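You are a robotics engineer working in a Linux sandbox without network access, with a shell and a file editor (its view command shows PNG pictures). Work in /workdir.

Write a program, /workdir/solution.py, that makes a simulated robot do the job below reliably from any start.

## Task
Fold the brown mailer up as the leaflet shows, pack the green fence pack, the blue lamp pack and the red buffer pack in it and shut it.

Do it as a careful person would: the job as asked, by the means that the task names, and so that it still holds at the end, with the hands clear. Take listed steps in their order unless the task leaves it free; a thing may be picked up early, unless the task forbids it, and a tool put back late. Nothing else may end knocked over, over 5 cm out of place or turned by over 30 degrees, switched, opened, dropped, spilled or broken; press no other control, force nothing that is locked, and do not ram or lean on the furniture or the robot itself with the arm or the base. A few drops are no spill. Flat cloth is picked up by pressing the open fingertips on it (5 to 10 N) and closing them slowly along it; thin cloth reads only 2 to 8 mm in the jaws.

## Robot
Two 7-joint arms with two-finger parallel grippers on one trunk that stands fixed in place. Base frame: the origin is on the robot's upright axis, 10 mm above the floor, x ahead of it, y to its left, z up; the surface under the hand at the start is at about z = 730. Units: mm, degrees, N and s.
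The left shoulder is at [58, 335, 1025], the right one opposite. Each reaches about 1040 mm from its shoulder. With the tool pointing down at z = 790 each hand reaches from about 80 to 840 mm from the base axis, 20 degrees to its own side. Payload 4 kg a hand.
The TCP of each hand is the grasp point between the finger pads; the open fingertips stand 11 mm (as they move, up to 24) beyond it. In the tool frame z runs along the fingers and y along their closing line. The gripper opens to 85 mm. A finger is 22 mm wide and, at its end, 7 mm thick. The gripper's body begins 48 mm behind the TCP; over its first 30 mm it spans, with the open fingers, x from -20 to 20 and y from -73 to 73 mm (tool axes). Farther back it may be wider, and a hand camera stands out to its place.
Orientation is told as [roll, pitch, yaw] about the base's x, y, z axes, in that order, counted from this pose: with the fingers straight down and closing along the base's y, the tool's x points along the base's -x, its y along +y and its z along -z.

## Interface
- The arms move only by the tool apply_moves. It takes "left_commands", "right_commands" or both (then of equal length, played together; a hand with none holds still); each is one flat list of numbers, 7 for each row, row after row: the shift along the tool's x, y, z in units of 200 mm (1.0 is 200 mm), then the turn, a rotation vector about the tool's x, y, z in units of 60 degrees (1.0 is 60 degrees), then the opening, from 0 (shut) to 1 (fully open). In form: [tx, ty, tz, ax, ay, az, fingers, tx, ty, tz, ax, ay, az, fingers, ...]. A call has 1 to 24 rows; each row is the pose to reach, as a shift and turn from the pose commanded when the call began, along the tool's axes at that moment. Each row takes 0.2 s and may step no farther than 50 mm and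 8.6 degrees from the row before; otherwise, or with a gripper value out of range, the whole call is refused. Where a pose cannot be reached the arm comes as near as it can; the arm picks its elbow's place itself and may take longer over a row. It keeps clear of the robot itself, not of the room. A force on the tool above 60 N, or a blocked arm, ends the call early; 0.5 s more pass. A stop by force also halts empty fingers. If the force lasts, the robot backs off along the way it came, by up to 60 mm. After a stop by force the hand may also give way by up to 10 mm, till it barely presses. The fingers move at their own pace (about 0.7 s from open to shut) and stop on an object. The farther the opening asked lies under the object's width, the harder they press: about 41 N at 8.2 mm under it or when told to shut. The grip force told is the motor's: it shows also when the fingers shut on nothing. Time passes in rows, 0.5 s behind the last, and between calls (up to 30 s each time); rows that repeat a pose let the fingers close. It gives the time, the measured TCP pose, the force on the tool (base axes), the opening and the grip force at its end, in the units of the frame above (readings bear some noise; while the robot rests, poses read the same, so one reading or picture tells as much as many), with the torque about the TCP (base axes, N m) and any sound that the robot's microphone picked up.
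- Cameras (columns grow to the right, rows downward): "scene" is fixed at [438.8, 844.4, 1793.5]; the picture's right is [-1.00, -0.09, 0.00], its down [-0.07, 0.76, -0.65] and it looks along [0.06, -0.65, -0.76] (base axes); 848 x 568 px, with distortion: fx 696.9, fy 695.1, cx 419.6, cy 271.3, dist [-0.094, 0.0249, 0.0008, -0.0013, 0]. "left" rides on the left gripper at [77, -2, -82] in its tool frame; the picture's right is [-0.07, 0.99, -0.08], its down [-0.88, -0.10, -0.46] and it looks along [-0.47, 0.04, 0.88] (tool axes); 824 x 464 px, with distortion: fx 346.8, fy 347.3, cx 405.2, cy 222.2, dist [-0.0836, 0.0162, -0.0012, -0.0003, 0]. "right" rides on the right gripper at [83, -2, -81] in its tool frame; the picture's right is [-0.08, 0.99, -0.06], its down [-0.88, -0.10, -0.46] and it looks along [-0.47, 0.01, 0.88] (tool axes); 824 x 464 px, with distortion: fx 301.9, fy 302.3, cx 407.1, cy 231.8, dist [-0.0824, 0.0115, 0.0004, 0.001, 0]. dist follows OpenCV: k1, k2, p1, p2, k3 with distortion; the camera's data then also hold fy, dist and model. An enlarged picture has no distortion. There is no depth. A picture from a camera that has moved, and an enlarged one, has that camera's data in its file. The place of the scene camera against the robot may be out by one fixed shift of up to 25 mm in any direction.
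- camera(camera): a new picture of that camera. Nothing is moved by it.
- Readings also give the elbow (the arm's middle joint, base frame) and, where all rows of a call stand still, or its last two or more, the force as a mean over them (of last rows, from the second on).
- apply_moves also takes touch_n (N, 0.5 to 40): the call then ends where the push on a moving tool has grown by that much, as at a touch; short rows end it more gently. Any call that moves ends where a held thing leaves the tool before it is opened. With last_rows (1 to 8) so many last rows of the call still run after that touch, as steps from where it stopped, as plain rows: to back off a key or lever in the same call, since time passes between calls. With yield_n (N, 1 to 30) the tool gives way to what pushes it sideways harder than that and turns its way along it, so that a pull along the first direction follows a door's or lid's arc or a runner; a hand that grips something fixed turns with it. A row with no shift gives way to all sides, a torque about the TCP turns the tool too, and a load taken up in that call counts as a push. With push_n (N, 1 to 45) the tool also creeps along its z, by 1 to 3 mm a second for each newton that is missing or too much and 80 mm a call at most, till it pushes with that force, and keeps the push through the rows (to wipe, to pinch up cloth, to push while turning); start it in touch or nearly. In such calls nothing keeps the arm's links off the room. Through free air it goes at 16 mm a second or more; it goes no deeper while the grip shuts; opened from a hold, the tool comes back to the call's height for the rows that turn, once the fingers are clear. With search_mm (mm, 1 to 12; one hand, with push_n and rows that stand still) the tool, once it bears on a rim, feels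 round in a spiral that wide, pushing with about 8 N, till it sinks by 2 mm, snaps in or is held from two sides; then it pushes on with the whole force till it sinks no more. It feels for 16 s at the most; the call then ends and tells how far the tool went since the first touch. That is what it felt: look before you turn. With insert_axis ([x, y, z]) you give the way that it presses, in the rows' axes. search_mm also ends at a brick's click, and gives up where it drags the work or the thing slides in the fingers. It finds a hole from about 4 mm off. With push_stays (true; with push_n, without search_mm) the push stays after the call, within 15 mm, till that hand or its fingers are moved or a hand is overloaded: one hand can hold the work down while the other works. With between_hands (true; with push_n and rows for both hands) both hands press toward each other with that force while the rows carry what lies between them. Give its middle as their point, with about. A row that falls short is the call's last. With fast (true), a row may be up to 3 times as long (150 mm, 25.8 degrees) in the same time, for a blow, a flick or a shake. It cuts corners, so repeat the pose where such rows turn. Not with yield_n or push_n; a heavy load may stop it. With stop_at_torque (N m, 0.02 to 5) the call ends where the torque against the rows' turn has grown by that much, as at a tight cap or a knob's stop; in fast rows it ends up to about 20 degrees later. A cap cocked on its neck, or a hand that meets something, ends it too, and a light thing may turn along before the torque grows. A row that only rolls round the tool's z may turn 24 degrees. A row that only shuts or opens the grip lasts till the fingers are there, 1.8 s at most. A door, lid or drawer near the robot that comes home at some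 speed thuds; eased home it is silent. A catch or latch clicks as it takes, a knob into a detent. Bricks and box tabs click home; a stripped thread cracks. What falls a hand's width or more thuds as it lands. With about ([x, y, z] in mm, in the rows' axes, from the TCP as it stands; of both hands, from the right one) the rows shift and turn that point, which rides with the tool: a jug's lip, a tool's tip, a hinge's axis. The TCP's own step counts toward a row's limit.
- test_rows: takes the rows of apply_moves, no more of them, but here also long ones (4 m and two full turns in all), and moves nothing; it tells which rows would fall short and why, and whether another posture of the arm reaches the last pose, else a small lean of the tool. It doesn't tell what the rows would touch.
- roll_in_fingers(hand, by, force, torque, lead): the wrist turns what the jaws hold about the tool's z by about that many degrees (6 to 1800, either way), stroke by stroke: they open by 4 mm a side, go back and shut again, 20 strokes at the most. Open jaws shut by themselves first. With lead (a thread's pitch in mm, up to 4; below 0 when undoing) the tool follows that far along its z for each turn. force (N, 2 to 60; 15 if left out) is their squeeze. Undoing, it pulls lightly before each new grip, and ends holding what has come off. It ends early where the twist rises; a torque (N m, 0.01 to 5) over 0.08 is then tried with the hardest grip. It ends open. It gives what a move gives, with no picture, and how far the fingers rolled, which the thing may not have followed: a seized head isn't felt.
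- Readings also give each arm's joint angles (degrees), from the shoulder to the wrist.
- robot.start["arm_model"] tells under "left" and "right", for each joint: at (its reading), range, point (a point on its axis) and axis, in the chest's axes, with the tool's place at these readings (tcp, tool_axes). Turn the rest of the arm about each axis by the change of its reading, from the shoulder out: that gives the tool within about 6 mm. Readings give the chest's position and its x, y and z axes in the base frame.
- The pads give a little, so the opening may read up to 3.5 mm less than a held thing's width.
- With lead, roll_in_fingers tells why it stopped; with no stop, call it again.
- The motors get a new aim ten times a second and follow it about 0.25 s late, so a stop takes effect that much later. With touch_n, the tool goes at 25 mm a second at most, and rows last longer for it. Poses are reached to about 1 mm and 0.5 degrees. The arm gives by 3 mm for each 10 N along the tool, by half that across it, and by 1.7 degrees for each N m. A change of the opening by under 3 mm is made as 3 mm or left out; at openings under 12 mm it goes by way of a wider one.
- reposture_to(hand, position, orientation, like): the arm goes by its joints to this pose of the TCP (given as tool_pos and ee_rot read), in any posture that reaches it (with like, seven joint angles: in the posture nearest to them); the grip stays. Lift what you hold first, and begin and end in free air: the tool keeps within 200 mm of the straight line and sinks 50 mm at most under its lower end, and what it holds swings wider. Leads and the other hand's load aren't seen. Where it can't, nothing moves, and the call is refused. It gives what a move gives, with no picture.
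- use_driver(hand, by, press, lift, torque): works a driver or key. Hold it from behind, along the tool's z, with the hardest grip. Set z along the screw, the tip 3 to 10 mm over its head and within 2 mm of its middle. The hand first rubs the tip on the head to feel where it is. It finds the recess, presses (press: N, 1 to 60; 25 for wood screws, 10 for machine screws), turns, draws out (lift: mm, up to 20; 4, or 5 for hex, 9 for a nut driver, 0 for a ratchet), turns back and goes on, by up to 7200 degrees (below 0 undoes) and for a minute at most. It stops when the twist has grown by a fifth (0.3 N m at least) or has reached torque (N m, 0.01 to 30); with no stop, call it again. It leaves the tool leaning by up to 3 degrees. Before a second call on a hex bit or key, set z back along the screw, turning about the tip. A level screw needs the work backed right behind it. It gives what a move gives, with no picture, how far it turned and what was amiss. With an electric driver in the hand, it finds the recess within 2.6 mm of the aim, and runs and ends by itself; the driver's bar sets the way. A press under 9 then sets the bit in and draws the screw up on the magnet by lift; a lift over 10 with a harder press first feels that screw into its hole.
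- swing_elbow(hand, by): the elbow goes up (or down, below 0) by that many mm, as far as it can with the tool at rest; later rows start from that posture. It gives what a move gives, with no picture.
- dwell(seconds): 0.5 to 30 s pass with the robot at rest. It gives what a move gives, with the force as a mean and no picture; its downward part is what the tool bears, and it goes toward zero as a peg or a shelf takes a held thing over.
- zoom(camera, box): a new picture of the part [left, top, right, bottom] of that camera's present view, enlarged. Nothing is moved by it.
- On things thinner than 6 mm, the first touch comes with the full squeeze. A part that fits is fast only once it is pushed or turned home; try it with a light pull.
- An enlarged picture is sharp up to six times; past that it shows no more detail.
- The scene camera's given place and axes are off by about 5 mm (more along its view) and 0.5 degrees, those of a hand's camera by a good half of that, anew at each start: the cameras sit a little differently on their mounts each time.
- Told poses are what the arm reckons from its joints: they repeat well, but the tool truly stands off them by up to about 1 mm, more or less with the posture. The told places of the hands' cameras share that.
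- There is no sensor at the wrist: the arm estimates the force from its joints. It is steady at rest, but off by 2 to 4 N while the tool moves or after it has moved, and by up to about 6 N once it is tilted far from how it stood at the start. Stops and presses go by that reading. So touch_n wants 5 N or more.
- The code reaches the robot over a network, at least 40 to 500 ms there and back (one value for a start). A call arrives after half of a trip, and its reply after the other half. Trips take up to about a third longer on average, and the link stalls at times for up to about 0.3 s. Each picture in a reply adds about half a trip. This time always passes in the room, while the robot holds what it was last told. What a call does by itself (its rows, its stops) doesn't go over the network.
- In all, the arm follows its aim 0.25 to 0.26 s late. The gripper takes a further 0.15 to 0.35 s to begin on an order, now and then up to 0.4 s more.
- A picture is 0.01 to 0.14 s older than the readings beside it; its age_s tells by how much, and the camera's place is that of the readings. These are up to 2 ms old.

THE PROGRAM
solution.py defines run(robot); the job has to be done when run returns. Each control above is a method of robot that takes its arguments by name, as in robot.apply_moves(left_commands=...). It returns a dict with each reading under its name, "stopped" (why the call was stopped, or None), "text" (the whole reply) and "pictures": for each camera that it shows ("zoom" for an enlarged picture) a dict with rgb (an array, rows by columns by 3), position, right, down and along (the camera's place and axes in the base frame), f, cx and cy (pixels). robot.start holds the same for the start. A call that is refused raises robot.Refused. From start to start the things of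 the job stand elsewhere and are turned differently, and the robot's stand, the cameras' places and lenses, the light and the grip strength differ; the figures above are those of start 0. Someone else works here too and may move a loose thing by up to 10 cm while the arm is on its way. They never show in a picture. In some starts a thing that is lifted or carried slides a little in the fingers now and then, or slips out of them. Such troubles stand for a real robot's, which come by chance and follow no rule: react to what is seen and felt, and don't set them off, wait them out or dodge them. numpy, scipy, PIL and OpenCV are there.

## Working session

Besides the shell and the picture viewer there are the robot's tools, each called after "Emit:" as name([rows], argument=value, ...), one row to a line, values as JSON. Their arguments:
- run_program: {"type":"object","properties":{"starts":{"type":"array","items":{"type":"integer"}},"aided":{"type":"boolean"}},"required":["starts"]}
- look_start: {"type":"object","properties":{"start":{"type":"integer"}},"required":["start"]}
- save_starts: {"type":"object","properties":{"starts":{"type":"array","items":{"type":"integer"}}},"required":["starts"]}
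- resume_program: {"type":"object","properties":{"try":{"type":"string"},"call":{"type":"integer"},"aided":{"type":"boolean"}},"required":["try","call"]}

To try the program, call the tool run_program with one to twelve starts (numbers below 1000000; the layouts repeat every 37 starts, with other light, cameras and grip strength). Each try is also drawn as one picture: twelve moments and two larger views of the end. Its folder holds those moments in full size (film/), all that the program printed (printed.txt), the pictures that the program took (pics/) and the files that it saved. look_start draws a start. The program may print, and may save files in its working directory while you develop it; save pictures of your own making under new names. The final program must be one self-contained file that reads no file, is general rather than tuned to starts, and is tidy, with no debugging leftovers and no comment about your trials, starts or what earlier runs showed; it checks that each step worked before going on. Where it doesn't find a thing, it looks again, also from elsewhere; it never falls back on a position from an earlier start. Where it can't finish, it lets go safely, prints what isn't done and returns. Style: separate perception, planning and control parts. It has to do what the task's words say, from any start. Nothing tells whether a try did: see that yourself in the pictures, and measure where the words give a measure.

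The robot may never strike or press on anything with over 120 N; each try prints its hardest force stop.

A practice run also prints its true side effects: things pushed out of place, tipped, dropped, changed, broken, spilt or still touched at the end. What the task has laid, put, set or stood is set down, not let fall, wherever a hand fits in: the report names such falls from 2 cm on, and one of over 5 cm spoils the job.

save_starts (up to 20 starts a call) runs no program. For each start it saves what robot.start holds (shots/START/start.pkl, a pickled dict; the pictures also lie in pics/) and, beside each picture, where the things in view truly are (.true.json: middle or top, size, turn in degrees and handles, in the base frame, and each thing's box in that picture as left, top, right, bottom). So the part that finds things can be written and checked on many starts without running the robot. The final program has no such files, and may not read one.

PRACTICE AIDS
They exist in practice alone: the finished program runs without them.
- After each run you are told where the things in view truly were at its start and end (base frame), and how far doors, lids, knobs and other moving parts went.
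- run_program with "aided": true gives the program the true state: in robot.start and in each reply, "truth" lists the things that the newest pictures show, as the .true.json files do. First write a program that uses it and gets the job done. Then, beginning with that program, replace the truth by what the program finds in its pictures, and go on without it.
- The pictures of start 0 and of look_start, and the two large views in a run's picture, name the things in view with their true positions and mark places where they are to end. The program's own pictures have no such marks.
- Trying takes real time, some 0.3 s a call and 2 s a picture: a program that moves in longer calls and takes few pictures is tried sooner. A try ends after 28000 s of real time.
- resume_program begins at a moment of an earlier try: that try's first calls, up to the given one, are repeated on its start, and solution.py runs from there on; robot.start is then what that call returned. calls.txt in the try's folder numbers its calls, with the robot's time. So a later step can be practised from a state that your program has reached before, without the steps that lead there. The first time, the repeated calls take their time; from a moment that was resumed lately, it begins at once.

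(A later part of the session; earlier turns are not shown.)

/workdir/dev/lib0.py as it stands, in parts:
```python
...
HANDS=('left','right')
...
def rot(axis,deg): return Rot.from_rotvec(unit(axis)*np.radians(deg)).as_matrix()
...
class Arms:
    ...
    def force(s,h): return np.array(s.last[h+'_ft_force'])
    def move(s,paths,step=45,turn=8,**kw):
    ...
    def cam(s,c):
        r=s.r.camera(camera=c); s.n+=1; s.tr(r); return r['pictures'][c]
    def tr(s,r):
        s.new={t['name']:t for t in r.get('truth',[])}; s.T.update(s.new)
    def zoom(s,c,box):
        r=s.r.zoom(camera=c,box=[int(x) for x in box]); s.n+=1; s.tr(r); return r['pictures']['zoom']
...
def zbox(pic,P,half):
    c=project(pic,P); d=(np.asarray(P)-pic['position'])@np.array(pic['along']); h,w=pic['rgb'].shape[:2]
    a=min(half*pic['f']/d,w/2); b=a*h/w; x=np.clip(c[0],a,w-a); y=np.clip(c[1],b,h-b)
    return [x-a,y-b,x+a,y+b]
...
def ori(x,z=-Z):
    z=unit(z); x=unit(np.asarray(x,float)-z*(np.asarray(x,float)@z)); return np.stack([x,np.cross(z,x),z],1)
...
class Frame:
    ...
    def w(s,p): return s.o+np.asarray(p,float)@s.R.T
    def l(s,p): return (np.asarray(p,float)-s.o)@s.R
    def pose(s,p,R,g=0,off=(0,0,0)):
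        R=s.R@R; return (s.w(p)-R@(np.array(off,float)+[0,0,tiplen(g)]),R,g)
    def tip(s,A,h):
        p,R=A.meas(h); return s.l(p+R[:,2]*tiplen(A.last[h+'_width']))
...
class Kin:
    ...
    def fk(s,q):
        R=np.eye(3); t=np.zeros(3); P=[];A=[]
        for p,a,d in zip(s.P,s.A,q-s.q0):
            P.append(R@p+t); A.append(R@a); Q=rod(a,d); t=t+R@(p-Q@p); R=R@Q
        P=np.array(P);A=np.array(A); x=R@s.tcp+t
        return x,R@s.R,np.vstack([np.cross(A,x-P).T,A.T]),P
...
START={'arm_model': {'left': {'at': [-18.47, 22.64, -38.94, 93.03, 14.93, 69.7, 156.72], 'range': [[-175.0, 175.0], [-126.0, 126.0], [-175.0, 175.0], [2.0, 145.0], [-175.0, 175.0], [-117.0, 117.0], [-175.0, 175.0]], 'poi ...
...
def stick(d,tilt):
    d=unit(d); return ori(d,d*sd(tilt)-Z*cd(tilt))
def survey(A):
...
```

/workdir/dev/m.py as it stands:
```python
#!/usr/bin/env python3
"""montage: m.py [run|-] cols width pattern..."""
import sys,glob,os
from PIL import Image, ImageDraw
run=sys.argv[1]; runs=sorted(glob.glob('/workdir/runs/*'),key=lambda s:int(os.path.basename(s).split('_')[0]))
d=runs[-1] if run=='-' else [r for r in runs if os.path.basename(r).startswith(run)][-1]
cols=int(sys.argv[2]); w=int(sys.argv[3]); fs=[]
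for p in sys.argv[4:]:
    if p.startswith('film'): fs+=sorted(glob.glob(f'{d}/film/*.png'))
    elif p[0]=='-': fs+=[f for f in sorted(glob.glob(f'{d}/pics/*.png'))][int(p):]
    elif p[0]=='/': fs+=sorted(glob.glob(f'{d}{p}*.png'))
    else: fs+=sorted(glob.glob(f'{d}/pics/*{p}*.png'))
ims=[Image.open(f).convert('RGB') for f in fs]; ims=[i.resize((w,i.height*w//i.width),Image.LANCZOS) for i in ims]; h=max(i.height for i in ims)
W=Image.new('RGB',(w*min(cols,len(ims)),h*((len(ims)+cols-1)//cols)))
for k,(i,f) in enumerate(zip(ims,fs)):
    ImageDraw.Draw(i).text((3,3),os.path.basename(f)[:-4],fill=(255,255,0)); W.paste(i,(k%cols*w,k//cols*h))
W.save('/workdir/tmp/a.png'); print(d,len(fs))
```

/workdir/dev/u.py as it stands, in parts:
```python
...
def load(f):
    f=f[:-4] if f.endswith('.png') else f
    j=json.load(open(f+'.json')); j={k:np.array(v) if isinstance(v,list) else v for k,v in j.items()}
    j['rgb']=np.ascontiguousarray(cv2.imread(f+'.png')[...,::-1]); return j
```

View /workdir/tmp/a.png

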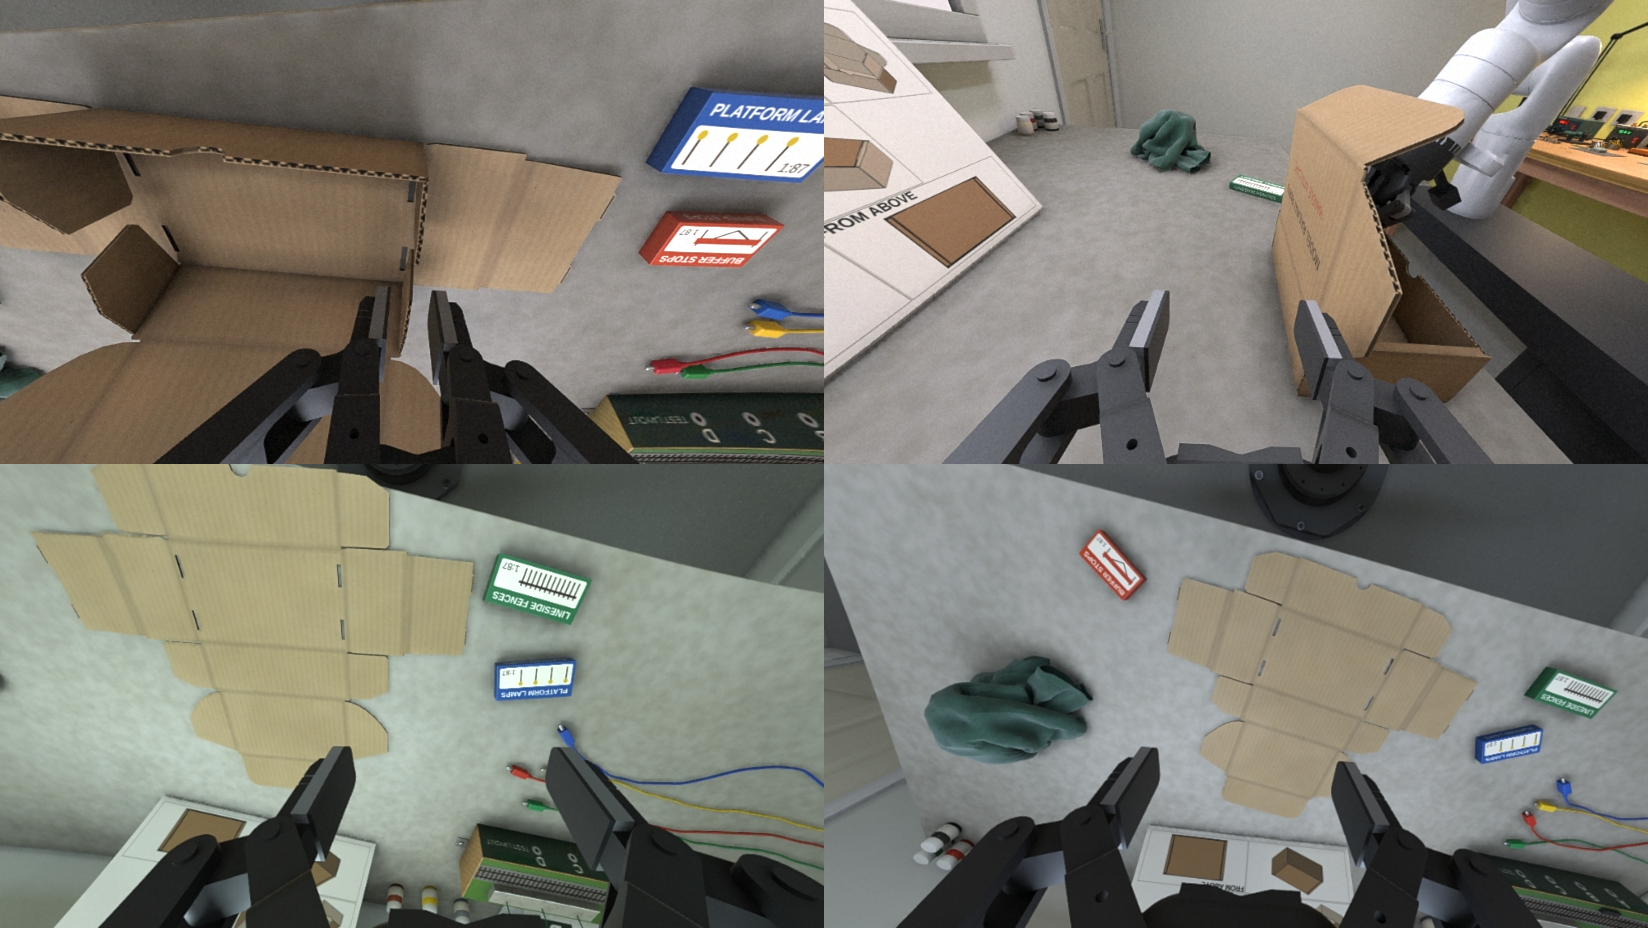

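```bash
cd /workdir; for r in 022_start19 023_start19; do echo "#### $r"; awk '/^def run\(robot\)/{c++} c==1' runs/$r/solution.py | grep -v '^_run=run'; done; cut -c1-150 runs/023_start19/printed.txt | tail -12; cat shots/3/pics/000_left.json; python3 - <<'E'
import pickle
s=pickle.load(open('shots/3/start.pkl','rb')); print(s.keys()); print({k:(v if k!='rgb' else v.shape) for k,v in s['pictures']['left'].items()})
E
```

```text
#### 022_start19
def run(robot):
    A=Arms(robot); B=Frame([513,-12,741.5],-103); L,W,H=211,134,67
    sc=A.cam('scene')
    P=B.pose; R=ori(-U); u=50; RL=rot(U,-15)@ori(V); h='right'
    A.move({'left':[P([-10,50,40],RL,85)]})
    hold(A,B,'left',[-10,50,5],RL,85,30); r=H-12
    def pw(a,r=r,t=None):
        t=np.interp(a,[40,110,180],[30,0,0]); Q=rot(U,t)@R
        return P([u,1.5-W/2-r*cd(a)-1.5*sd(a),1.5+r*sd(a)-1.5*cd(a)],Q,0,R.T@(V*7))
    A.move({h:[pw(25,110),pw(25)]}); A.cam('scene'); a=30
    for top,dw in ((90,0),(90,10),(110,0),(125,0),(140,0),(155,0),(170,0),(178,0),(178,10)):
        f0=A.force(h)@B.R
        A.move({h:[pw(k) for k in np.linspace(a,top,8)]})
        if dw: dwell(A,dw)
        f=f0-A.force(h)@B.R; b=ang(A,'front wall'); a=top*.5-8
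        A.move({h:[pw(k) for k in np.linspace(top,a,8)]}); c=ang(A,'front wall'); dwell(A,3)
        print(A.n,top,dw,b,f,'Ft',round(f[1]*sd(b)+f[2]*cd(b),1),c,ang(A,'front wall'))
        if b<top-10: break
    dwell(A,30); rep(A,B)
#### 023_start19
def run(robot):
    A=Arms(robot); B=Frame([513,-12,741.5],-103); L,W,H=211,134,67
    sc=A.cam('scene')
    P=B.pose; R=ori(-U); u=50; RL=rot(U,-15)@ori(V); h='right'
    A.move({'left':[P([-10,50,40],RL,85)]})
    hold(A,B,'left',[-10,50,5],RL,85,30); r=H-12
    def pw(a,r=r,t=None):
        t=np.interp(a,[40,110,180],[30,0,0]); Q=rot(U,t)@R
        return P([u,1.5-W/2-r*cd(a)-1.5*sd(a),1.5+r*sd(a)-1.5*cd(a)],Q,0,R.T@(V*7))
    A.move({h:[pw(25,110),pw(25)]}); A.cam('scene'); a=30
    for top,dw in ((90,0),(90,3),(90,10),(90,30),(90,120),(125,0),(125,10),(125,30),(125,60),(140,30),(140,60),(145,30)):
        f0=A.force(h)@B.R
        A.move({h:[pw(k) for k in np.linspace(a,top,8)]})
        for k in range(0,dw,30): dwell(A,min(dw,30))
        f=f0-A.force(h)@B.R; b=ang(A,'front wall'); a=top*.5-8
        A.move({h:[pw(k) for k in np.linspace(top,a,8)]}); c=ang(A,'front wall'); dwell(A,3)
        print(A.n,top,dw,b,f,'Ft',round(f[1]*sd(b)+f[2]*cd(b),1),c,ang(A,'front wall'))
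        if b<top-10: break
    dwell(A,30); rep(A,B)
13 90 3 91.7 [0.9 2.3 1.1] Ft 2.2 51.4 51.4
17 90 10 91.8 [0.7 1.8 0.1] Ft 1.8 52.8 52.8
21 90 30 92.3 [ 0.9  5.6 -0.1] Ft 5.6 53.3 53.3
28 90 120 91.6 [-2.   4.6 -0.3] Ft 4.6 53.3 53.3
31 125 0 122.4 [-0.3  3.1 -2.4] Ft 3.9 61.9 61.7
35 125 10 123.8 [-0.2  2.6 -2.8] Ft 3.7 72.8 72.8
39 125 30 123.5 [ 0.   2.5 -2.7] Ft 3.6 72.8 72.8
44 125 60 123.6 [-0.4  4.  -2.7] Ft 4.8 72.9 72.9
48 140 30 136.1 [-0.4  3.7 -4.9] Ft 6.1 80.9 80.9
53 140 60 136.3 [-0.3  2.5 -2.6] Ft 3.6 81.0 81.0
57 145 30 139.5 [ 1.8  6.6 -6. ] Ft 8.8 83.1 83.1
58 : L[-11.3 49.2 4.1] f[-1 0 29] R[ 49.9 -98.6 48.7] f[ 1 2 -1] box[0 0 2]1/0 F=83 rfe=-1 lfe=-1
{"position": [405.1, 393.5, 1081.5], "right": [-0.0383, 0.9983, 0.0434], "down": [0.873, 0.0122, 0.4876], "along": [0.4863, 0.0565, -0.872], "f": 290.3, "cx": 419.7, "cy": 226.3, "fy": 289.7, "dist": [-0.0101, 0.0033, 0.0002, 0.0007, 0], "model": "radial", "age_s": 0.035}dict_keys(['stopped', 'text', 't', 'left_tool_pos', 'left_ee_rot', 'left_ft_force', 'left_ft_torque', 'left_width', 'left_grip_force', 'left_joint angles', 'left_elbow', 'right_tool_pos', 'right_ee_rot', 'right_ft_force', 'right_ft_torque', 'right_width', 'right_grip_force', 'right_joint angles', 'right_elbow', 'chest position', 'chest axes', 'pictures', 'arm_model'])
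{'position': array([ 405.1,  393.5, 1081.5]), 'right': array([-0.0383,  0.9983,  0.0434]), 'down': array([0.873 , 0.0122, 0.4876]), 'along': array([ 0.4863,  0.0565, -0.872 ]), 'f': 290.3, 'cx': 419.7, 'cy': 226.3, 'fy': 289.7, 'dist': array([-0.0101,  0.0033,  0.0002,  0.0007,  0.    ]), 'model': 'radial', 'age_s': 0.035, 'rgb': (464, 824, 3)}
```

```bash
cd /workdir; cat > dev/e.py <<'E'
def run(robot):
    A=Arms(robot); A.tr(robot.start); sc,B,L,W,H=survey(A)
    c=B.w([0,60,0]); N=Frame(c,-90); S={'left':-1,'right':1}
    def cp(p,R): R=N.R@R; return (N.w(p)-R@[80,0,-82],R,85)
    views=[lambda k:cp([k*230,-80,380],rot(V,k*30)@ori(-V)),lambda k:cp([k*150,-130,260],ori(-V)),lambda k:cp([k*200,0,330],stick(-k*U,50)),lambda k:cp([k*150,60,330],rot(U,5)@ori(V))]
    for i,f in enumerate(views):
        A.move({h:[f(S[h])] for h in HANDS})
        for h in HANDS:
            p=A.cam(h)
            if i==3 and h=='right':
                for q in ([130,-90,0],[190,20,0],[110,170,0],[70,290,0]): A.zoom(h,zbox(p,B.w(q),130))
    A.move({h:[views[2](S[h]),views[1](S[h])] for h in HANDS}); zs={}
    for h in HANDS:
        k=S[h]; p=N.l(B.o)+[k*30,0,0]; o='left' if h=='right' else 'right'
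        A.move({h:[N.pose(p+Z*20,ori(-V),0)],o:[views[0](-k)]}); A.move({h:[N.pose(p-Z*12,ori(-V),0)]},step=2,touch_n=6); zs[h]=N.tip(A,h)[2]+B.o[2]; print('touch',N.tip(A,h)[2].round(2),A.force(h))
        A.move({h:[N.pose(p+Z*50,ori(-V),0)]})
    T0=dict(A.T)
    A.move({h:[views[0](S[h])] for h in HANDS})
    for n in ('green fence pack','blue lamp pack','red buffer pack'):
        t=A.T[n]; h='left' if t['centre'][1]>B.o[1] else 'right'; k=S[h]; F=Frame(t['centre'],(t['yaw']+180)%180-180)
        A.move({h:[F.pose([0,0,110],ori(-k*U),85)]}); A.cam(h); A.move({h:[views[0](k)]})
    pickle.dump((T0,A.T,B.o,B.yaw,L,W,H,zs),open('T.pkl','wb'))
E
dev/mk
```

```text
(no output)
```

Emit:
run_program(starts=[1,2,4,10,13], aided=true)

```text
start 1: the program ran to its end; ended at 17 s after 9 calls; force stops 0; side effects: none; picture: runs/045_start1/film.png
truly, at the start (base frame, mm): brown mailer middle [547.0, 126.0, 746.0], turned -149.0 degrees; green fence pack middle [471.0, 398.0, 752.0], turned -43.0 degrees; brown mailer inside top [549.0, 122.0, 747.0], turned -149.0 degrees; blue lamp pack middle [534.0, -269.0, 752.0], turned 99.0 degrees; red buffer pack middle [347.0, 400.0, 752.0], turned 105.0 degrees; brown mailer left front ear middle [603.0, 277.0, 746.0], turned to -0.0 degrees (shut 90.0, open 0.0); brown mailer front wall middle [494.0, 212.0, 746.0], turned to 0.0 degrees (shut 90.0, open 0.0); red plug middle [571.0, 514.0, 751.0], turned 166.0 degrees; brown mailer right back ear middle [491.0, -25.0, 746.0], turned to 0.0 degrees (shut 90.0, open 0.0); blue plug middle [472.0, 531.0, 751.0], turned 123.0 degrees; brown mailer right lid wing middle [553.0, -106.0, 746.0], turned to 0.0 degrees (shut 90.0, open 0.0); yellow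 plug middle [528.0, 558.0, 751.0], turned -69.0 degrees; brown mailer right wall top middle [398.0, 35.0, 746.0], turned to 0.0 degrees (shut 90.0, open 0.0); brown mailer right inner wall middle [365.0, 15.0, 746.0], turned to -0.0 degrees (shut 90.0, open 0.0); brown mailer right outer wall middle [431.0, 55.0, 746.0], turned to -0.0 degrees (shut 90.0, open 0.0); brown mailer left outer wall middle [663.0, 197.0, 746.0], turned to 0.0 degrees (shut 90.0, open 0.0)
truly, at the end (base frame, mm): brown mailer middle [547.0, 126.0, 746.0], turned -149.0 degrees; green fence pack middle [471.0, 398.0, 752.0], turned -43.0 degrees; brown mailer inside top [549.0, 122.0, 747.0], turned -149.0 degrees; blue lamp pack middle [534.0, -269.0, 752.0], turned 99.0 degrees; red buffer pack middle [347.0, 400.0, 752.0], turned 105.0 degrees; brown mailer right lid wing middle [553.0, -106.0, 746.0], turned to 0.0 degrees (shut 90.0, open 0.0); brown mailer left front ear middle [603.0, 277.0, 746.0], turned to -0.0 degrees (shut 90.0, open 0.0); brown mailer front wall middle [494.0, 212.0, 746.0], turned to 0.0 degrees (shut 90.0, open 0.0); brown mailer right back ear middle [491.0, -25.0, 746.0], turned to 0.0 degrees (shut 90.0, open 0.0); brown mailer lid middle [651.0, -46.0, 746.0], turned to 0.0 degrees (shut 90.0, open 0.0); brown mailer left outer wall middle [663.0, 197.0, 746.0], turned to 0.0 degrees (shut 90.0, open 0.0); brown mailer back wall middle [600.0, 39.0, 746.0], turned to -0.0 degrees (shut 90.0, open 0.0); brown mailer left wall top middle [696.0, 217.0, 746.0], turned to 0.0 degrees (shut 90.0, open 0.0); brown mailer tuck flap middle [701.0, -128.0, 746.0], turned to -0.0 degrees (shut 90.0, open 0.0); brown mailer left inner wall middle [728.0, 237.0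, 746.0], turned to 0.0 degrees (shut 90.0, open 0.0); brown mailer right front ear middle [387.0, 145.0, 746.0], turned to -0.0 degrees (shut 90.0, open 0.0)
truly, parts that move: brown mailer left front ear turns from 90 (shut) to 0 (open) degrees: -0 at the start, -0 to -0 on the way, -0 at the end; brown mailer front wall turns from 90 (shut) to 0 (open) degrees: 0 at the start, 0 to 0 on the way, 0 at the end; brown mailer right back ear turns from 90 (shut) to 0 (open) degrees: 0 at the start, 0 to 0 on the way, 0 at the end; brown mailer right lid wing turns from 90 (shut) to 0 (open) degrees: 0 at the start, 0 to 0 on the way, 0 at the end; brown mailer right wall top turns from 90 (shut) to 0 (open) degrees: 0 at the start, 0 to 0 on the way, 0 at the end; brown mailer right inner wall turns from 90 (shut) to 0 (open) degrees: -0 at the start, -0 to -0 on the way, -0 at the end; brown mailer right outer wall turns from 90 (shut) to 0 (open) degrees: -0 at the start, -0 to -0 on the way, -0 at the end; brown mailer left outer wall turns from 90 (shut) to 0 (open) degrees: 0 at the start, 0 to 0 on the way, 0 at the end
frame [547.  126.  744.5] -148.5 200.0 131.0 71.0
  ! 9 left hand OOR: row 7 (row 7: joint 6, 7 at its end (1 is at the shoulder); short by 6.0 mm and 7.0 degrees)
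SHORT

start 2: the program ran to its end; ended at 67 s after 38 calls; force stops 0; side effects: none; picture: runs/045_start2/film.png
truly, at the start (base frame, mm): brown mailer middle [591.0, -9.0, 739.0], turned -62.0 degrees; green fence pack middle [460.0, 345.0, 747.0], turned -69.0 degrees; brown mailer inside top [595.0, -6.0, 741.0], turned -62.0 degrees; blue lamp pack middle [565.0, -351.0, 746.0], turned 95.0 degrees; red buffer pack middle [542.0, 359.0, 745.0], turned 111.0 degrees; brown mailer left inner wall middle [478.0, 200.0, 739.0], turned to 0.0 degrees (shut 90.0, open 0.0); brown mailer left wall top middle [498.0, 163.0, 739.0], turned to 0.0 degrees (shut 90.0, open 0.0); brown mailer front wall middle [498.0, -59.0, 739.0], turned to 0.0 degrees (shut 90.0, open 0.0); brown mailer left outer wall middle [518.0, 125.0, 739.0], turned to 0.0 degrees (shut 90.0, open 0.0); brown mailer right front ear middle [565.0, -181.0, 739.0], turned to -0.0 degrees (shut 90.0, open 0.0); brown mailer left back ear middle [616.0, 164.0, 739.0], turned to 0.0 degrees (shut 90.0, open 0.0); brown mailer left front ear middle [433.0, 64.0, 739.0], turned to -0.0 degrees (shut 90.0, open 0.0); blue plug middle [575.0, 417.0, 744.0], turned 108.0 degrees; brown mailer right outer wall middle [663.0, -142.0, 739.0], turned to 0.0 degrees (shut 90.0, open 0.0); brown mailer left lid wing middle [713.0, 207.0, 739.0], turned to 0.0 degrees (shut 90.0, open 0.0); brown mailer right wall top middle [683.0, -180.0, 739.0], turned to 0.0 degrees (shut 90.0, open 0.0)
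truly, at the end (base frame, mm): brown mailer middle [591.0, -9.0, 739.0], turned -62.0 degrees; green fence pack middle [460.0, 345.0, 747.0], turned -69.0 degrees; brown mailer inside top [595.0, -6.0, 741.0], turned -62.0 degrees; blue lamp pack middle [565.0, -351.0, 746.0], turned 95.0 degrees; red buffer pack middle [542.0, 359.0, 745.0], turned 111.0 degrees; brown mailer right outer wall middle [663.0, -142.0, 739.0], turned to -0.0 degrees (shut 90.0, open 0.0); brown mailer right wall top middle [683.0, -180.0, 739.0], turned to 0.0 degrees (shut 90.0, open 0.0); brown mailer left back ear middle [616.0, 164.0, 739.0], turned to 0.0 degrees (shut 90.0, open 0.0); brown mailer left lid wing middle [713.0, 207.0, 739.0], turned to 0.0 degrees (shut 90.0, open 0.0); brown mailer right inner wall middle [704.0, -217.0, 739.0], turned to 0.0 degrees (shut 90.0, open 0.0); brown mailer right front ear middle [565.0, -181.0, 739.0], turned to -0.0 degrees (shut 90.0, open 0.0); brown mailer right back ear middle [749.0, -81.0, 739.0], turned to -0.0 degrees (shut 90.0, open 0.0); brown mailer left outer wall middle [518.0, 125.0, 739.0], turned to -0.0 degrees (shut 90.0, open 0.0); brown mailer left wall top middle [498.0, 163.0, 739.0], turned to 0.0 degrees (shut 90.0, open 0.0); brown mailer left inner wall middle [478.0, 200.0, 739.0], turned to 0.0 degrees (shut 90.0, open 0.0); brown mailer back wall middle [684.0, 42.0, 739.0], turned to -0.0 degrees (shut 90.0, open 0.0)
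truly, parts that move: brown mailer left inner wall turns from 90 (shut) to 0 (open) degrees: 0 at the start, 0 to 0 on the way, 0 at the end; brown mailer left wall top turns from 90 (shut) to 0 (open) degrees: 0 at the start, 0 to 0 on the way, 0 at the end; brown mailer front wall turns from 90 (shut) to 0 (open) degrees: 0 at the start, 0 to 0 on the way, -0 at the end; brown mailer left outer wall turns from 90 (shut) to 0 (open) degrees: 0 at the start, 0 to 0 on the way, -0 at the end; brown mailer right front ear turns from 90 (shut) to 0 (open) degrees: -0 at the start, -0 to -0 on the way, -0 at the end; brown mailer left back ear turns from 90 (shut) to 0 (open) degrees: 0 at the start, 0 to 0 on the way, 0 at the end; brown mailer left front ear turns from 90 (shut) to 0 (open) degrees: -0 at the start, -0 to -0 on the way, -0 at the end; brown mailer right outer wall turns from 90 (shut) to 0 (open) degrees: 0 at the start, 0 to 0 on the way, -0 at the end
frame [591.   -9.  737.5] -61.6 225.0 133.0 78.8
  stop 22 stopped in row 10 (left 
touch 2.5 [1.2 0.  3.1]
  stop 26 stopped in row 11 (right
touch 2.8 [-0.9 -0.1 -0.3]

start 4: the program ran to its end; ended at 73 s after 38 calls; force stops 0; side effects: none; picture: runs/045_start4/film.png
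truly, at the start (base frame, mm): brown mailer middle [386.0, -65.0, 746.0], turned -79.0 degrees; green fence pack middle [320.0, 275.0, 753.0], turned -82.0 degrees; brown mailer inside top [391.0, -64.0, 748.0], turned -79.0 degrees; blue lamp pack middle [390.0, 289.0, 752.0], turned -79.0 degrees; red buffer pack middle [333.0, -420.0, 752.0], turned -64.0 degrees; brown mailer left lid wing middle [561.0, 91.0, 746.0], turned to 0.0 degrees (shut 90.0, open 0.0); brown mailer left back ear middle [459.0, 83.0, 746.0], turned to 0.0 degrees (shut 90.0, open 0.0); brown mailer right back ear middle [511.0, -174.0, 746.0], turned to 0.0 degrees (shut 90.0, open 0.0); red plug middle [619.0, 314.0, 751.0], turned 3.0 degrees; brown mailer left inner wall middle [344.0, 143.0, 746.0], turned to 0.0 degrees (shut 90.0, open 0.0); brown mailer right outer wall middle [414.0, -201.0, 746.0], turned to 0.0 degrees (shut 90.0, open 0.0); brown mailer left wall top middle [352.0, 107.0, 746.0], turned to 0.0 degrees (shut 90.0, open 0.0); brown mailer right wall top middle [421.0, -238.0, 746.0], turned to 0.0 degrees (shut 90.0, open 0.0); brown mailer right lid wing middle [608.0, -142.0, 746.0], turned to 0.0 degrees (shut 90.0, open 0.0); brown mailer left outer wall middle [359.0, 71.0, 746.0], turned to 0.0 degrees (shut 90.0, open 0.0); brown mailer right inner wall middle [428.0, -274.0, 746.0], turned to 0.0 degrees (shut 90.0, open 0.0)
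truly, at the end (base frame, mm): brown mailer middle [386.0, -65.0, 746.0], turned -79.0 degrees; green fence pack middle [320.0, 275.0, 753.0], turned -82.0 degrees; brown mailer inside top [391.0, -64.0, 748.0], turned -79.0 degrees; blue lamp pack middle [390.0, 289.0, 752.0], turned -79.0 degrees; red buffer pack middle [333.0, -420.0, 752.0], turned -64.0 degrees; brown mailer right wall top middle [421.0, -238.0, 746.0], turned to 0.0 degrees (shut 90.0, open 0.0); brown mailer right inner wall middle [428.0, -274.0, 746.0], turned to 0.0 degrees (shut 90.0, open 0.0); brown mailer right outer wall middle [414.0, -201.0, 746.0], turned to -0.0 degrees (shut 90.0, open 0.0); brown mailer left back ear middle [459.0, 83.0, 746.0], turned to 0.0 degrees (shut 90.0, open 0.0); brown mailer right back ear middle [511.0, -174.0, 746.0], turned to 0.0 degrees (shut 90.0, open 0.0); brown mailer left wall top middle [352.0, 107.0, 746.0], turned to 0.0 degrees (shut 90.0, open 0.0); brown mailer left inner wall middle [344.0, 143.0, 746.0], turned to 0.0 degrees (shut 90.0, open 0.0); brown mailer left outer wall middle [359.0, 71.0, 746.0], turned to -0.0 degrees (shut 90.0, open 0.0); brown mailer left lid wing middle [561.0, 91.0, 746.0], turned to 0.0 degrees (shut 90.0, open 0.0); brown mailer right front ear middle [313.0, -214.0, 746.0], turned to 0.0 degrees (shut 90.0, open 0.0); brown mailer back wall middle [486.0, -45.0, 746.0], turned to -0.0 degrees (shut 90.0, open 0.0)
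truly, parts that move: brown mailer left lid wing turns from 90 (shut) to 0 (open) degrees: 0 at the start, 0 to 0 on the way, 0 at the end; brown mailer left back ear turns from 90 (shut) to 0 (open) degrees: 0 at the start, 0 to 0 on the way, 0 at the end; brown mailer right back ear turns from 90 (shut) to 0 (open) degrees: 0 at the start, 0 to 0 on the way, 0 at the end; brown mailer left inner wall turns from 90 (shut) to 0 (open) degrees: 0 at the start, 0 to 0 on the way, 0 at the end; brown mailer right outer wall turns from 90 (shut) to 0 (open) degrees: 0 at the start, 0 to 0 on the way, -0 at the end; brown mailer left wall top turns from 90 (shut) to 0 (open) degrees: 0 at the start, 0 to 0 on the way, 0 at the end; brown mailer right wall top turns from 90 (shut) to 0 (open) degrees: 0 at the start, 0 to 0 on the way, 0 at the end; brown mailer right lid wing turns from 90 (shut) to 0 (open) degrees: 0 at the start, 0 to 0 on the way, 0 at the end
frame [386.  -65.  744.5] -78.6 209.0 136.0 67.8
  stop 22 stopped in row 11 (left 
touch 4.0 [-0.6 -0.3  0.8]
  stop 26 stopped in row 11 (right
touch 3.4 [ 0.5 -2.  -0.3]

start 10: the program ran to its end; ended at 70 s after 38 calls; force stops 0; side effects: none; picture: runs/045_start10/film.png
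truly, at the start (base frame, mm): brown mailer middle [469.0, -114.0, 743.0], turned -95.0 degrees; green fence pack middle [470.0, 225.0, 751.0], turned -106.0 degrees; brown mailer inside top [473.0, -114.0, 745.0], turned -95.0 degrees; blue lamp pack middle [583.0, 239.0, 750.0], turned -86.0 degrees; red buffer pack middle [343.0, -458.0, 750.0], turned -130.0 degrees; brown mailer left inner wall middle [490.0, 112.0, 743.0], turned to 0.0 degrees (shut 90.0, open 0.0); brown mailer left wall top middle [486.0, 72.0, 743.0], turned to 0.0 degrees (shut 90.0, open 0.0); brown mailer left outer wall middle [483.0, 31.0, 743.0], turned to 0.0 degrees (shut 90.0, open 0.0); brown mailer left back ear middle [579.0, 9.0, 743.0], turned to 0.0 degrees (shut 90.0, open 0.0); brown mailer left front ear middle [384.0, 27.0, 743.0], turned to -0.0 degrees (shut 90.0, open 0.0); brown mailer left lid wing middle [677.0, -8.0, 743.0], turned to 0.0 degrees (shut 90.0, open 0.0); brown mailer right outer wall middle [456.0, -258.0, 743.0], turned to 0.0 degrees (shut 90.0, open 0.0); brown mailer right wall top middle [452.0, -299.0, 743.0], turned to 0.0 degrees (shut 90.0, open 0.0); brown mailer right inner wall middle [448.0, -339.0, 743.0], turned to 0.0 degrees (shut 90.0, open 0.0); brown mailer right back ear middle [555.0, -254.0, 743.0], turned to 0.0 degrees (shut 90.0, open 0.0); brown mailer right front ear middle [360.0, -236.0, 743.0], turned to -0.0 degrees (shut 90.0, open 0.0)
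truly, at the end (base frame, mm): brown mailer middle [469.0, -114.0, 743.0], turned -95.0 degrees; green fence pack middle [470.0, 225.0, 751.0], turned -106.0 degrees; brown mailer inside top [473.0, -114.0, 745.0], turned -95.0 degrees; blue lamp pack middle [583.0, 239.0, 750.0], turned -86.0 degrees; red buffer pack middle [343.0, -458.0, 750.0], turned -130.0 degrees; brown mailer left wall top middle [486.0, 72.0, 743.0], turned to 0.0 degrees (shut 90.0, open 0.0); brown mailer left inner wall middle [490.0, 112.0, 743.0], turned to 0.0 degrees (shut 90.0, open 0.0); brown mailer right back ear middle [555.0, -254.0, 743.0], turned to 0.0 degrees (shut 90.0, open 0.0); brown mailer left outer wall middle [483.0, 31.0, 743.0], turned to -0.0 degrees (shut 90.0, open 0.0); brown mailer right wall top middle [452.0, -299.0, 743.0], turned to 0.0 degrees (shut 90.0, open 0.0); brown mailer left back ear middle [579.0, 9.0, 743.0], turned to 0.0 degrees (shut 90.0, open 0.0); brown mailer right inner wall middle [448.0, -339.0, 743.0], turned to 0.0 degrees (shut 90.0, open 0.0); brown mailer right outer wall middle [456.0, -258.0, 743.0], turned to -0.0 degrees (shut 90.0, open 0.0); brown mailer right lid wing middle [654.0, -256.0, 743.0], turned to 0.0 degrees (shut 90.0, open 0.0); brown mailer left front ear middle [384.0, 27.0, 743.0], turned to -0.0 degrees (shut 90.0, open 0.0); brown mailer left lid wing middle [677.0, -8.0, 743.0], turned to 0.0 degrees (shut 90.0, open 0.0)
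truly, parts that move: brown mailer left inner wall turns from 90 (shut) to 0 (open) degrees: 0 at the start, 0 to 0 on the way, 0 at the end; brown mailer left wall top turns from 90 (shut) to 0 (open) degrees: 0 at the start, 0 to 0 on the way, 0 at the end; brown mailer left outer wall turns from 90 (shut) to 0 (open) degrees: 0 at the start, 0 to 0 on the way, -0 at the end; brown mailer left back ear turns from 90 (shut) to 0 (open) degrees: 0 at the start, 0 to 0 on the way, 0 at the end; brown mailer left front ear turns from 90 (shut) to 0 (open) degrees: -0 at the start, -0 to -0 on the way, -0 at the end; brown mailer left lid wing turns from 90 (shut) to 0 (open) degrees: 0 at the start, 0 to 0 on the way, 0 at the end; brown mailer right outer wall turns from 90 (shut) to 0 (open) degrees: 0 at the start, 0 to 0 on the way, -0 at the end; brown mailer right wall top turns from 90 (shut) to 0 (open) degrees: 0 at the start, 0 to 0 on the way, 0 at the end
frame [ 469.  -114.   741.5] -95.3 215.0 124.0 75.2
  stop 22 stopped in row 11 (left 
touch 3.0 [-1.7  1.7  1.7]
  stop 26 stopped in row 11 (right
touch 2.7 [ 0.2 -0.3  0.4]

start 13: the program ran to its end; ended at 63 s after 38 calls; force stops 0; side effects: none; picture: runs/045_start13/film.png
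truly, at the start (base frame, mm): brown mailer middle [536.0, -72.0, 735.0], turned -105.0 degrees; green fence pack middle [547.0, 315.0, 742.0], turned -104.0 degrees; brown mailer inside top [540.0, -73.0, 736.0], turned -105.0 degrees; blue lamp pack middle [646.0, 261.0, 742.0], turned -70.0 degrees; red buffer pack middle [414.0, -382.0, 741.0], turned -137.0 degrees; brown mailer left inner wall middle [588.0, 127.0, 735.0], turned to 0.0 degrees (shut 90.0, open 0.0); brown mailer right outer wall middle [503.0, -199.0, 735.0], turned to 0.0 degrees (shut 90.0, open 0.0); brown mailer right wall top middle [493.0, -235.0, 735.0], turned to 0.0 degrees (shut 90.0, open 0.0); brown mailer left wall top middle [578.0, 92.0, 735.0], turned to 0.0 degrees (shut 90.0, open 0.0); brown mailer right inner wall middle [484.0, -270.0, 735.0], turned to 0.0 degrees (shut 90.0, open 0.0); brown mailer right back ear middle [596.0, -214.0, 735.0], turned to 0.0 degrees (shut 90.0, open 0.0); brown mailer left front ear middle [475.0, 71.0, 735.0], turned to -0.0 degrees (shut 90.0, open 0.0); brown mailer right front ear middle [414.0, -167.0, 735.0], turned to -0.0 degrees (shut 90.0, open 0.0); brown mailer left outer wall middle [569.0, 56.0, 735.0], turned to 0.0 degrees (shut 90.0, open 0.0); brown mailer back wall middle [629.0, -96.0, 735.0], turned to -0.0 degrees (shut 90.0, open 0.0); brown mailer front wall middle [444.0, -48.0, 735.0], turned to 0.0 degrees (shut 90.0, open 0.0)
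truly, at the end (base frame, mm): brown mailer middle [536.0, -72.0, 735.0], turned -105.0 degrees; green fence pack middle [547.0, 315.0, 742.0], turned -104.0 degrees; brown mailer inside top [540.0, -73.0, 736.0], turned -105.0 degrees; blue lamp pack middle [646.0, 261.0, 742.0], turned -70.0 degrees; red buffer pack middle [414.0, -382.0, 741.0], turned -137.0 degrees; brown mailer left wall top middle [578.0, 92.0, 735.0], turned to -0.0 degrees (shut 90.0, open 0.0); brown mailer left inner wall middle [588.0, 127.0, 735.0], turned to -0.0 degrees (shut 90.0, open 0.0); brown mailer left outer wall middle [569.0, 56.0, 735.0], turned to 0.0 degrees (shut 90.0, open 0.0); brown mailer right back ear middle [596.0, -214.0, 735.0], turned to 0.0 degrees (shut 90.0, open 0.0); brown mailer left back ear middle [658.0, 23.0, 735.0], turned to 0.0 degrees (shut 90.0, open 0.0); brown mailer right lid wing middle [691.0, -227.0, 735.0], turned to 0.0 degrees (shut 90.0, open 0.0); brown mailer right wall top middle [493.0, -235.0, 735.0], turned to -0.0 degrees (shut 90.0, open 0.0); brown mailer right inner wall middle [484.0, -270.0, 735.0], turned to -0.0 degrees (shut 90.0, open 0.0); brown mailer right outer wall middle [503.0, -199.0, 735.0], turned to 0.0 degrees (shut 90.0, open 0.0); brown mailer left front ear middle [475.0, 71.0, 735.0], turned to -0.0 degrees (shut 90.0, open 0.0); brown mailer back wall middle [629.0, -96.0, 735.0], turned to -0.0 degrees (shut 90.0, open 0.0)
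truly, parts that move: brown mailer left inner wall turns from 90 (shut) to 0 (open) degrees: 0 at the start, 0 to 0 on the way, -0 at the end; brown mailer right outer wall turns from 90 (shut) to 0 (open) degrees: 0 at the start, 0 to 0 on the way, 0 at the end; brown mailer right wall top turns from 90 (shut) to 0 (open) degrees: 0 at the start, 0 to 0 on the way, -0 at the end; brown mailer left wall top turns from 90 (shut) to 0 (open) degrees: 0 at the start, 0 to 0 on the way, -0 at the end; brown mailer right inner wall turns from 90 (shut) to 0 (open) degrees: 0 at the start, 0 to 0 on the way, -0 at the end; brown mailer right back ear turns from 90 (shut) to 0 (open) degrees: 0 at the start, 0 to 0 on the way, 0 at the end; brown mailer left front ear turns from 90 (shut) to 0 (open) degrees: -0 at the start, -0 to -0 on the way, -0 at the end; brown mailer right front ear turns from 90 (shut) to 0 (open) degrees: -0 at the start, -0 to -0 on the way, 0 at the end
frame [536.  -72.  733.5] -104.6 196.0 124.0 67.3
  stop 22 stopped in row 12 (left 
touch 3.2 [-1.1 -0.1  0.5]
  stop 26 stopped in row 11 (right
touch 2.8 [-0.1 -0.8  0.8]
```

```bash
cd /workdir; cat > tmp/ik1.py <<'E'
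import sys; sys.path.insert(0,'dev')
from lib0 import *; import glob
K={h:Kin(START,h) for h in HANDS}
def loadall(pat):
    out=[]
    for f in sorted(glob.glob(pat)):
        fo=open(f,'rb')
        while True:
            try: out+=[(f[5:16],)+x for x in pickle.load(fo)]
            except EOFError: break
    return out
def step(k,q,p,R,n=30):
    for _ in range(n):
        x,Q,J,_=k.fk(q); e=np.r_[(p-x)/1000,Rot.from_matrix(R@Q.T).as_rotvec()]; J[:3]/=1000
        if np.abs(e).max()<1e-4: break
        q=q+J.T@np.linalg.solve(J@J.T+1e-5*np.eye(6),e)
    return q
if __name__=='__main__':
  for f,h,q0,rows,q1,st in loadall('runs/045_start[12]/ik.pkl'):
    q=np.radians(q0)
    for p,R,g in rows: q=step(K[h],q,p,R)
    print(f[9:],h[0],len(rows),np.round(q0).astype(int),np.round(q1).astype(int),np.round(q1-np.degrees(q)).astype(int),'S'*st)
E
python3 tmp/ik1.py | tr -s ' '
```

```text
1/ l 9 [ 32 28 56 84 -23 80 -155] [ 45 -7 60 109 6 74 -167] [-2 0 -2 0 0 0 1] 
1/ r 9 [ 22 23 -17 73 7 84 141] [ -97 25 -103 106 24 80 169] [ -80 27 -106 -2 24 6 -32] 
1/ l 9 [ 45 -7 60 109 6 74 -167] [ 17 37 50 72 -53 99 -150] [-1 -1 -3 0 2 -1 -1] 
1/ r 9 [ -97 25 -103 106 24 80 169] [-25 49 -74 70 23 74 144] [-1 3 -6 0 5 1 -3] 
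1/ l 4 [ 17 37 50 72 -53 99 -150] [ 49 40 62 92 -38 70 -160] [ 1 0 1 0 -1 0 1] 
1/ r 4 [-25 49 -74 70 23 74 144] [ 1 47 -55 78 39 74 123] [0 0 0 0 0 0 0] 
1/ l 13 [ 49 40 62 92 -38 70 -160] [ 32 64 88 78 -73 118 -175] [22 12 34 -4 1 10 43] S
1/ r 13 [ 1 47 -55 78 39 74 123] [-16 53 -56 73 14 70 104] [ 17 -2 3 -14 20 20 18] S
2/ l 7 [-29 33 -72 79 31 89 140] [ -91 34 -108 106 32 86 157] [ 4 7 -4 0 6 4 -9] 
2/ r 7 [ -1 20 -39 83 12 82 142] [ -97 24 -102 106 24 80 170] [-55 25 -81 -1 24 6 -32] 
2/ l 10 [ -91 34 -108 106 32 86 157] [-28 57 -77 54 30 86 153] [0 0 0 0 0 0 0] 
2/ r 10 [ -97 24 -102 106 24 80 170] [-23 55 -72 54 26 83 152] [-1 2 -5 0 5 1 -3] 
2/ l 4 [-28 57 -77 54 30 86 153] [-11 53 -61 72 46 79 133] [0 0 0 0 1 0 0] 
2/ r 4 [-23 55 -72 54 26 83 152] [ -4 52 -55 69 42 78 133] [0 0 1 0 0 0 0] 
2/ l 13 [-11 53 -61 72 46 79 133] [-36 64 -63 67 4 67 86] [ 0 0 0 -1 0 1 0] 
2/ r 13 [ -4 52 -55 69 42 78 133] [-32 62 -59 70 -1 62 86] [ 0 0 -1 0 1 0 -1] 
2/ l 13 [-36 64 -63 67 4 67 86] [ 10 39 -13 64 11 73 -22] [0 0 1 0 0 0 0] 
2/ r 13 [-32 62 -59 70 -1 62 86] [ 16 40 -8 61 7 74 -24] [0 0 0 0 0 0 0] 
2/ l 24 [ 10 39 -13 64 11 73 -22] [-13 56 -60 66 38 82 128] [0 0 0 0 0 0 0] 
2/ r 24 [ 16 40 -8 61 7 74 -24] [ -7 55 -55 63 34 81 128] [ 0 0 -1 0 1 0 0] 
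2/ l 2 [-13 56 -60 66 38 82 128] [-10 53 -60 72 45 79 133] [ 0 0 -1 0 1 0 -1] 
2/ r 2 [ -7 55 -55 63 34 81 128] [ -4 52 -55 69 41 78 133] [0 0 0 0 0 0 0] 
2/ l 5 [-10 53 -60 72 45 79 133] [ 9 67 -52 65 51 70 121] [ 0 0 1 0 -1 0 0] 
2/ r 5 [ -4 52 -55 69 41 78 133] [-23 55 -72 54 25 83 152] [ 0 0 -1 0 1 0 0] 
2/ l 16 [ 9 67 -52 65 51 70 121] [ 9 68 -51 65 52 68 120] [ 0 -1 0 -1 -1 1 0] S
2/ r 1 [-23 55 -72 54 25 83 152] [-23 55 -72 54 25 83 152] [0 0 0 0 0 0 0] 
2/ l 2 [ 9 68 -51 65 52 68 120] [ 9 64 -53 64 49 72 122] [ 0 0 0 0 0 -1 0] 
2/ r 7 [-23 55 -72 54 25 83 152] [ 9 64 -46 68 45 66 124] [ 0 0 1 0 -1 -1 0] 
2/ l 7 [ 9 64 -53 64 49 72 122] [-27 57 -77 54 29 86 154] [0 0 0 0 0 0 1] 
2/ r 16 [ 9 64 -46 68 45 66 124] [ 9 65 -45 69 46 64 124] [ 0 -1 0 0 -1 1 0] S
2/ l 1 [-27 57 -77 54 29 86 154] [-28 57 -77 54 29 86 153] [0 0 0 0 0 0 0] 
2/ r 2 [ 9 65 -45 69 46 64 124] [ 9 61 -47 66 43 69 126] [0 0 0 0 0 0 0] 
2/ l 7 [-28 57 -77 54 29 86 153] [-28 57 -77 54 29 86 153] [0 0 0 0 0 0 0] 
2/ r 7 [ 9 61 -47 66 43 69 126] [-22 54 -68 54 23 82 154] [ 1 0 1 0 -1 0 0] 
2/ l 15 [-28 57 -77 54 29 86 153] [-27 30 -35 110 23 47 49] [ 0 -1 1 0 -1 -1 1] 
2/ l 15 [-27 30 -35 110 23 47 49] [-28 57 -76 54 29 86 154] [0 0 0 0 0 0 0] 
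2/ r 12 [-22 54 -68 54 23 82 153] [-22 42 -33 88 26 58 77] [ 0 0 -1 0 1 0 0] 
2/ r 12 [-22 42 -33 88 26 58 77] [-22 54 -69 54 23 82 153] [0 0 1 0 0 0 0] 
2/ l 15 [-28 57 -76 54 29 86 154] [-25 39 -34 94 26 55 51] [0 0 0 0 0 0 0] 
2/ l 15 [-25 39 -34 94 26 55 51] [-28 57 -77 54 29 86 153] [0 0 0 0 0 0 0] 
```

```bash
cd /workdir
ls runs/045_start10/pics | grep png | tr '\n' ' '; python3 dev/m.py 045_start10 4 460 '00[3-9]' '01' '02' '03'
```

```text
000_left.png 000_right.png 000_scene.png 002_scene.png 004_left.png 005_right.png 008_left.png 009_right.png 011_left.png 012_right.png 015_left.png 016_right.png 017_zoom.png 018_zoom.png 020_zoom.png 021_zoom.png 039_left.png 043_left.png 047_right.png /workdir/runs/045_start10 14
```

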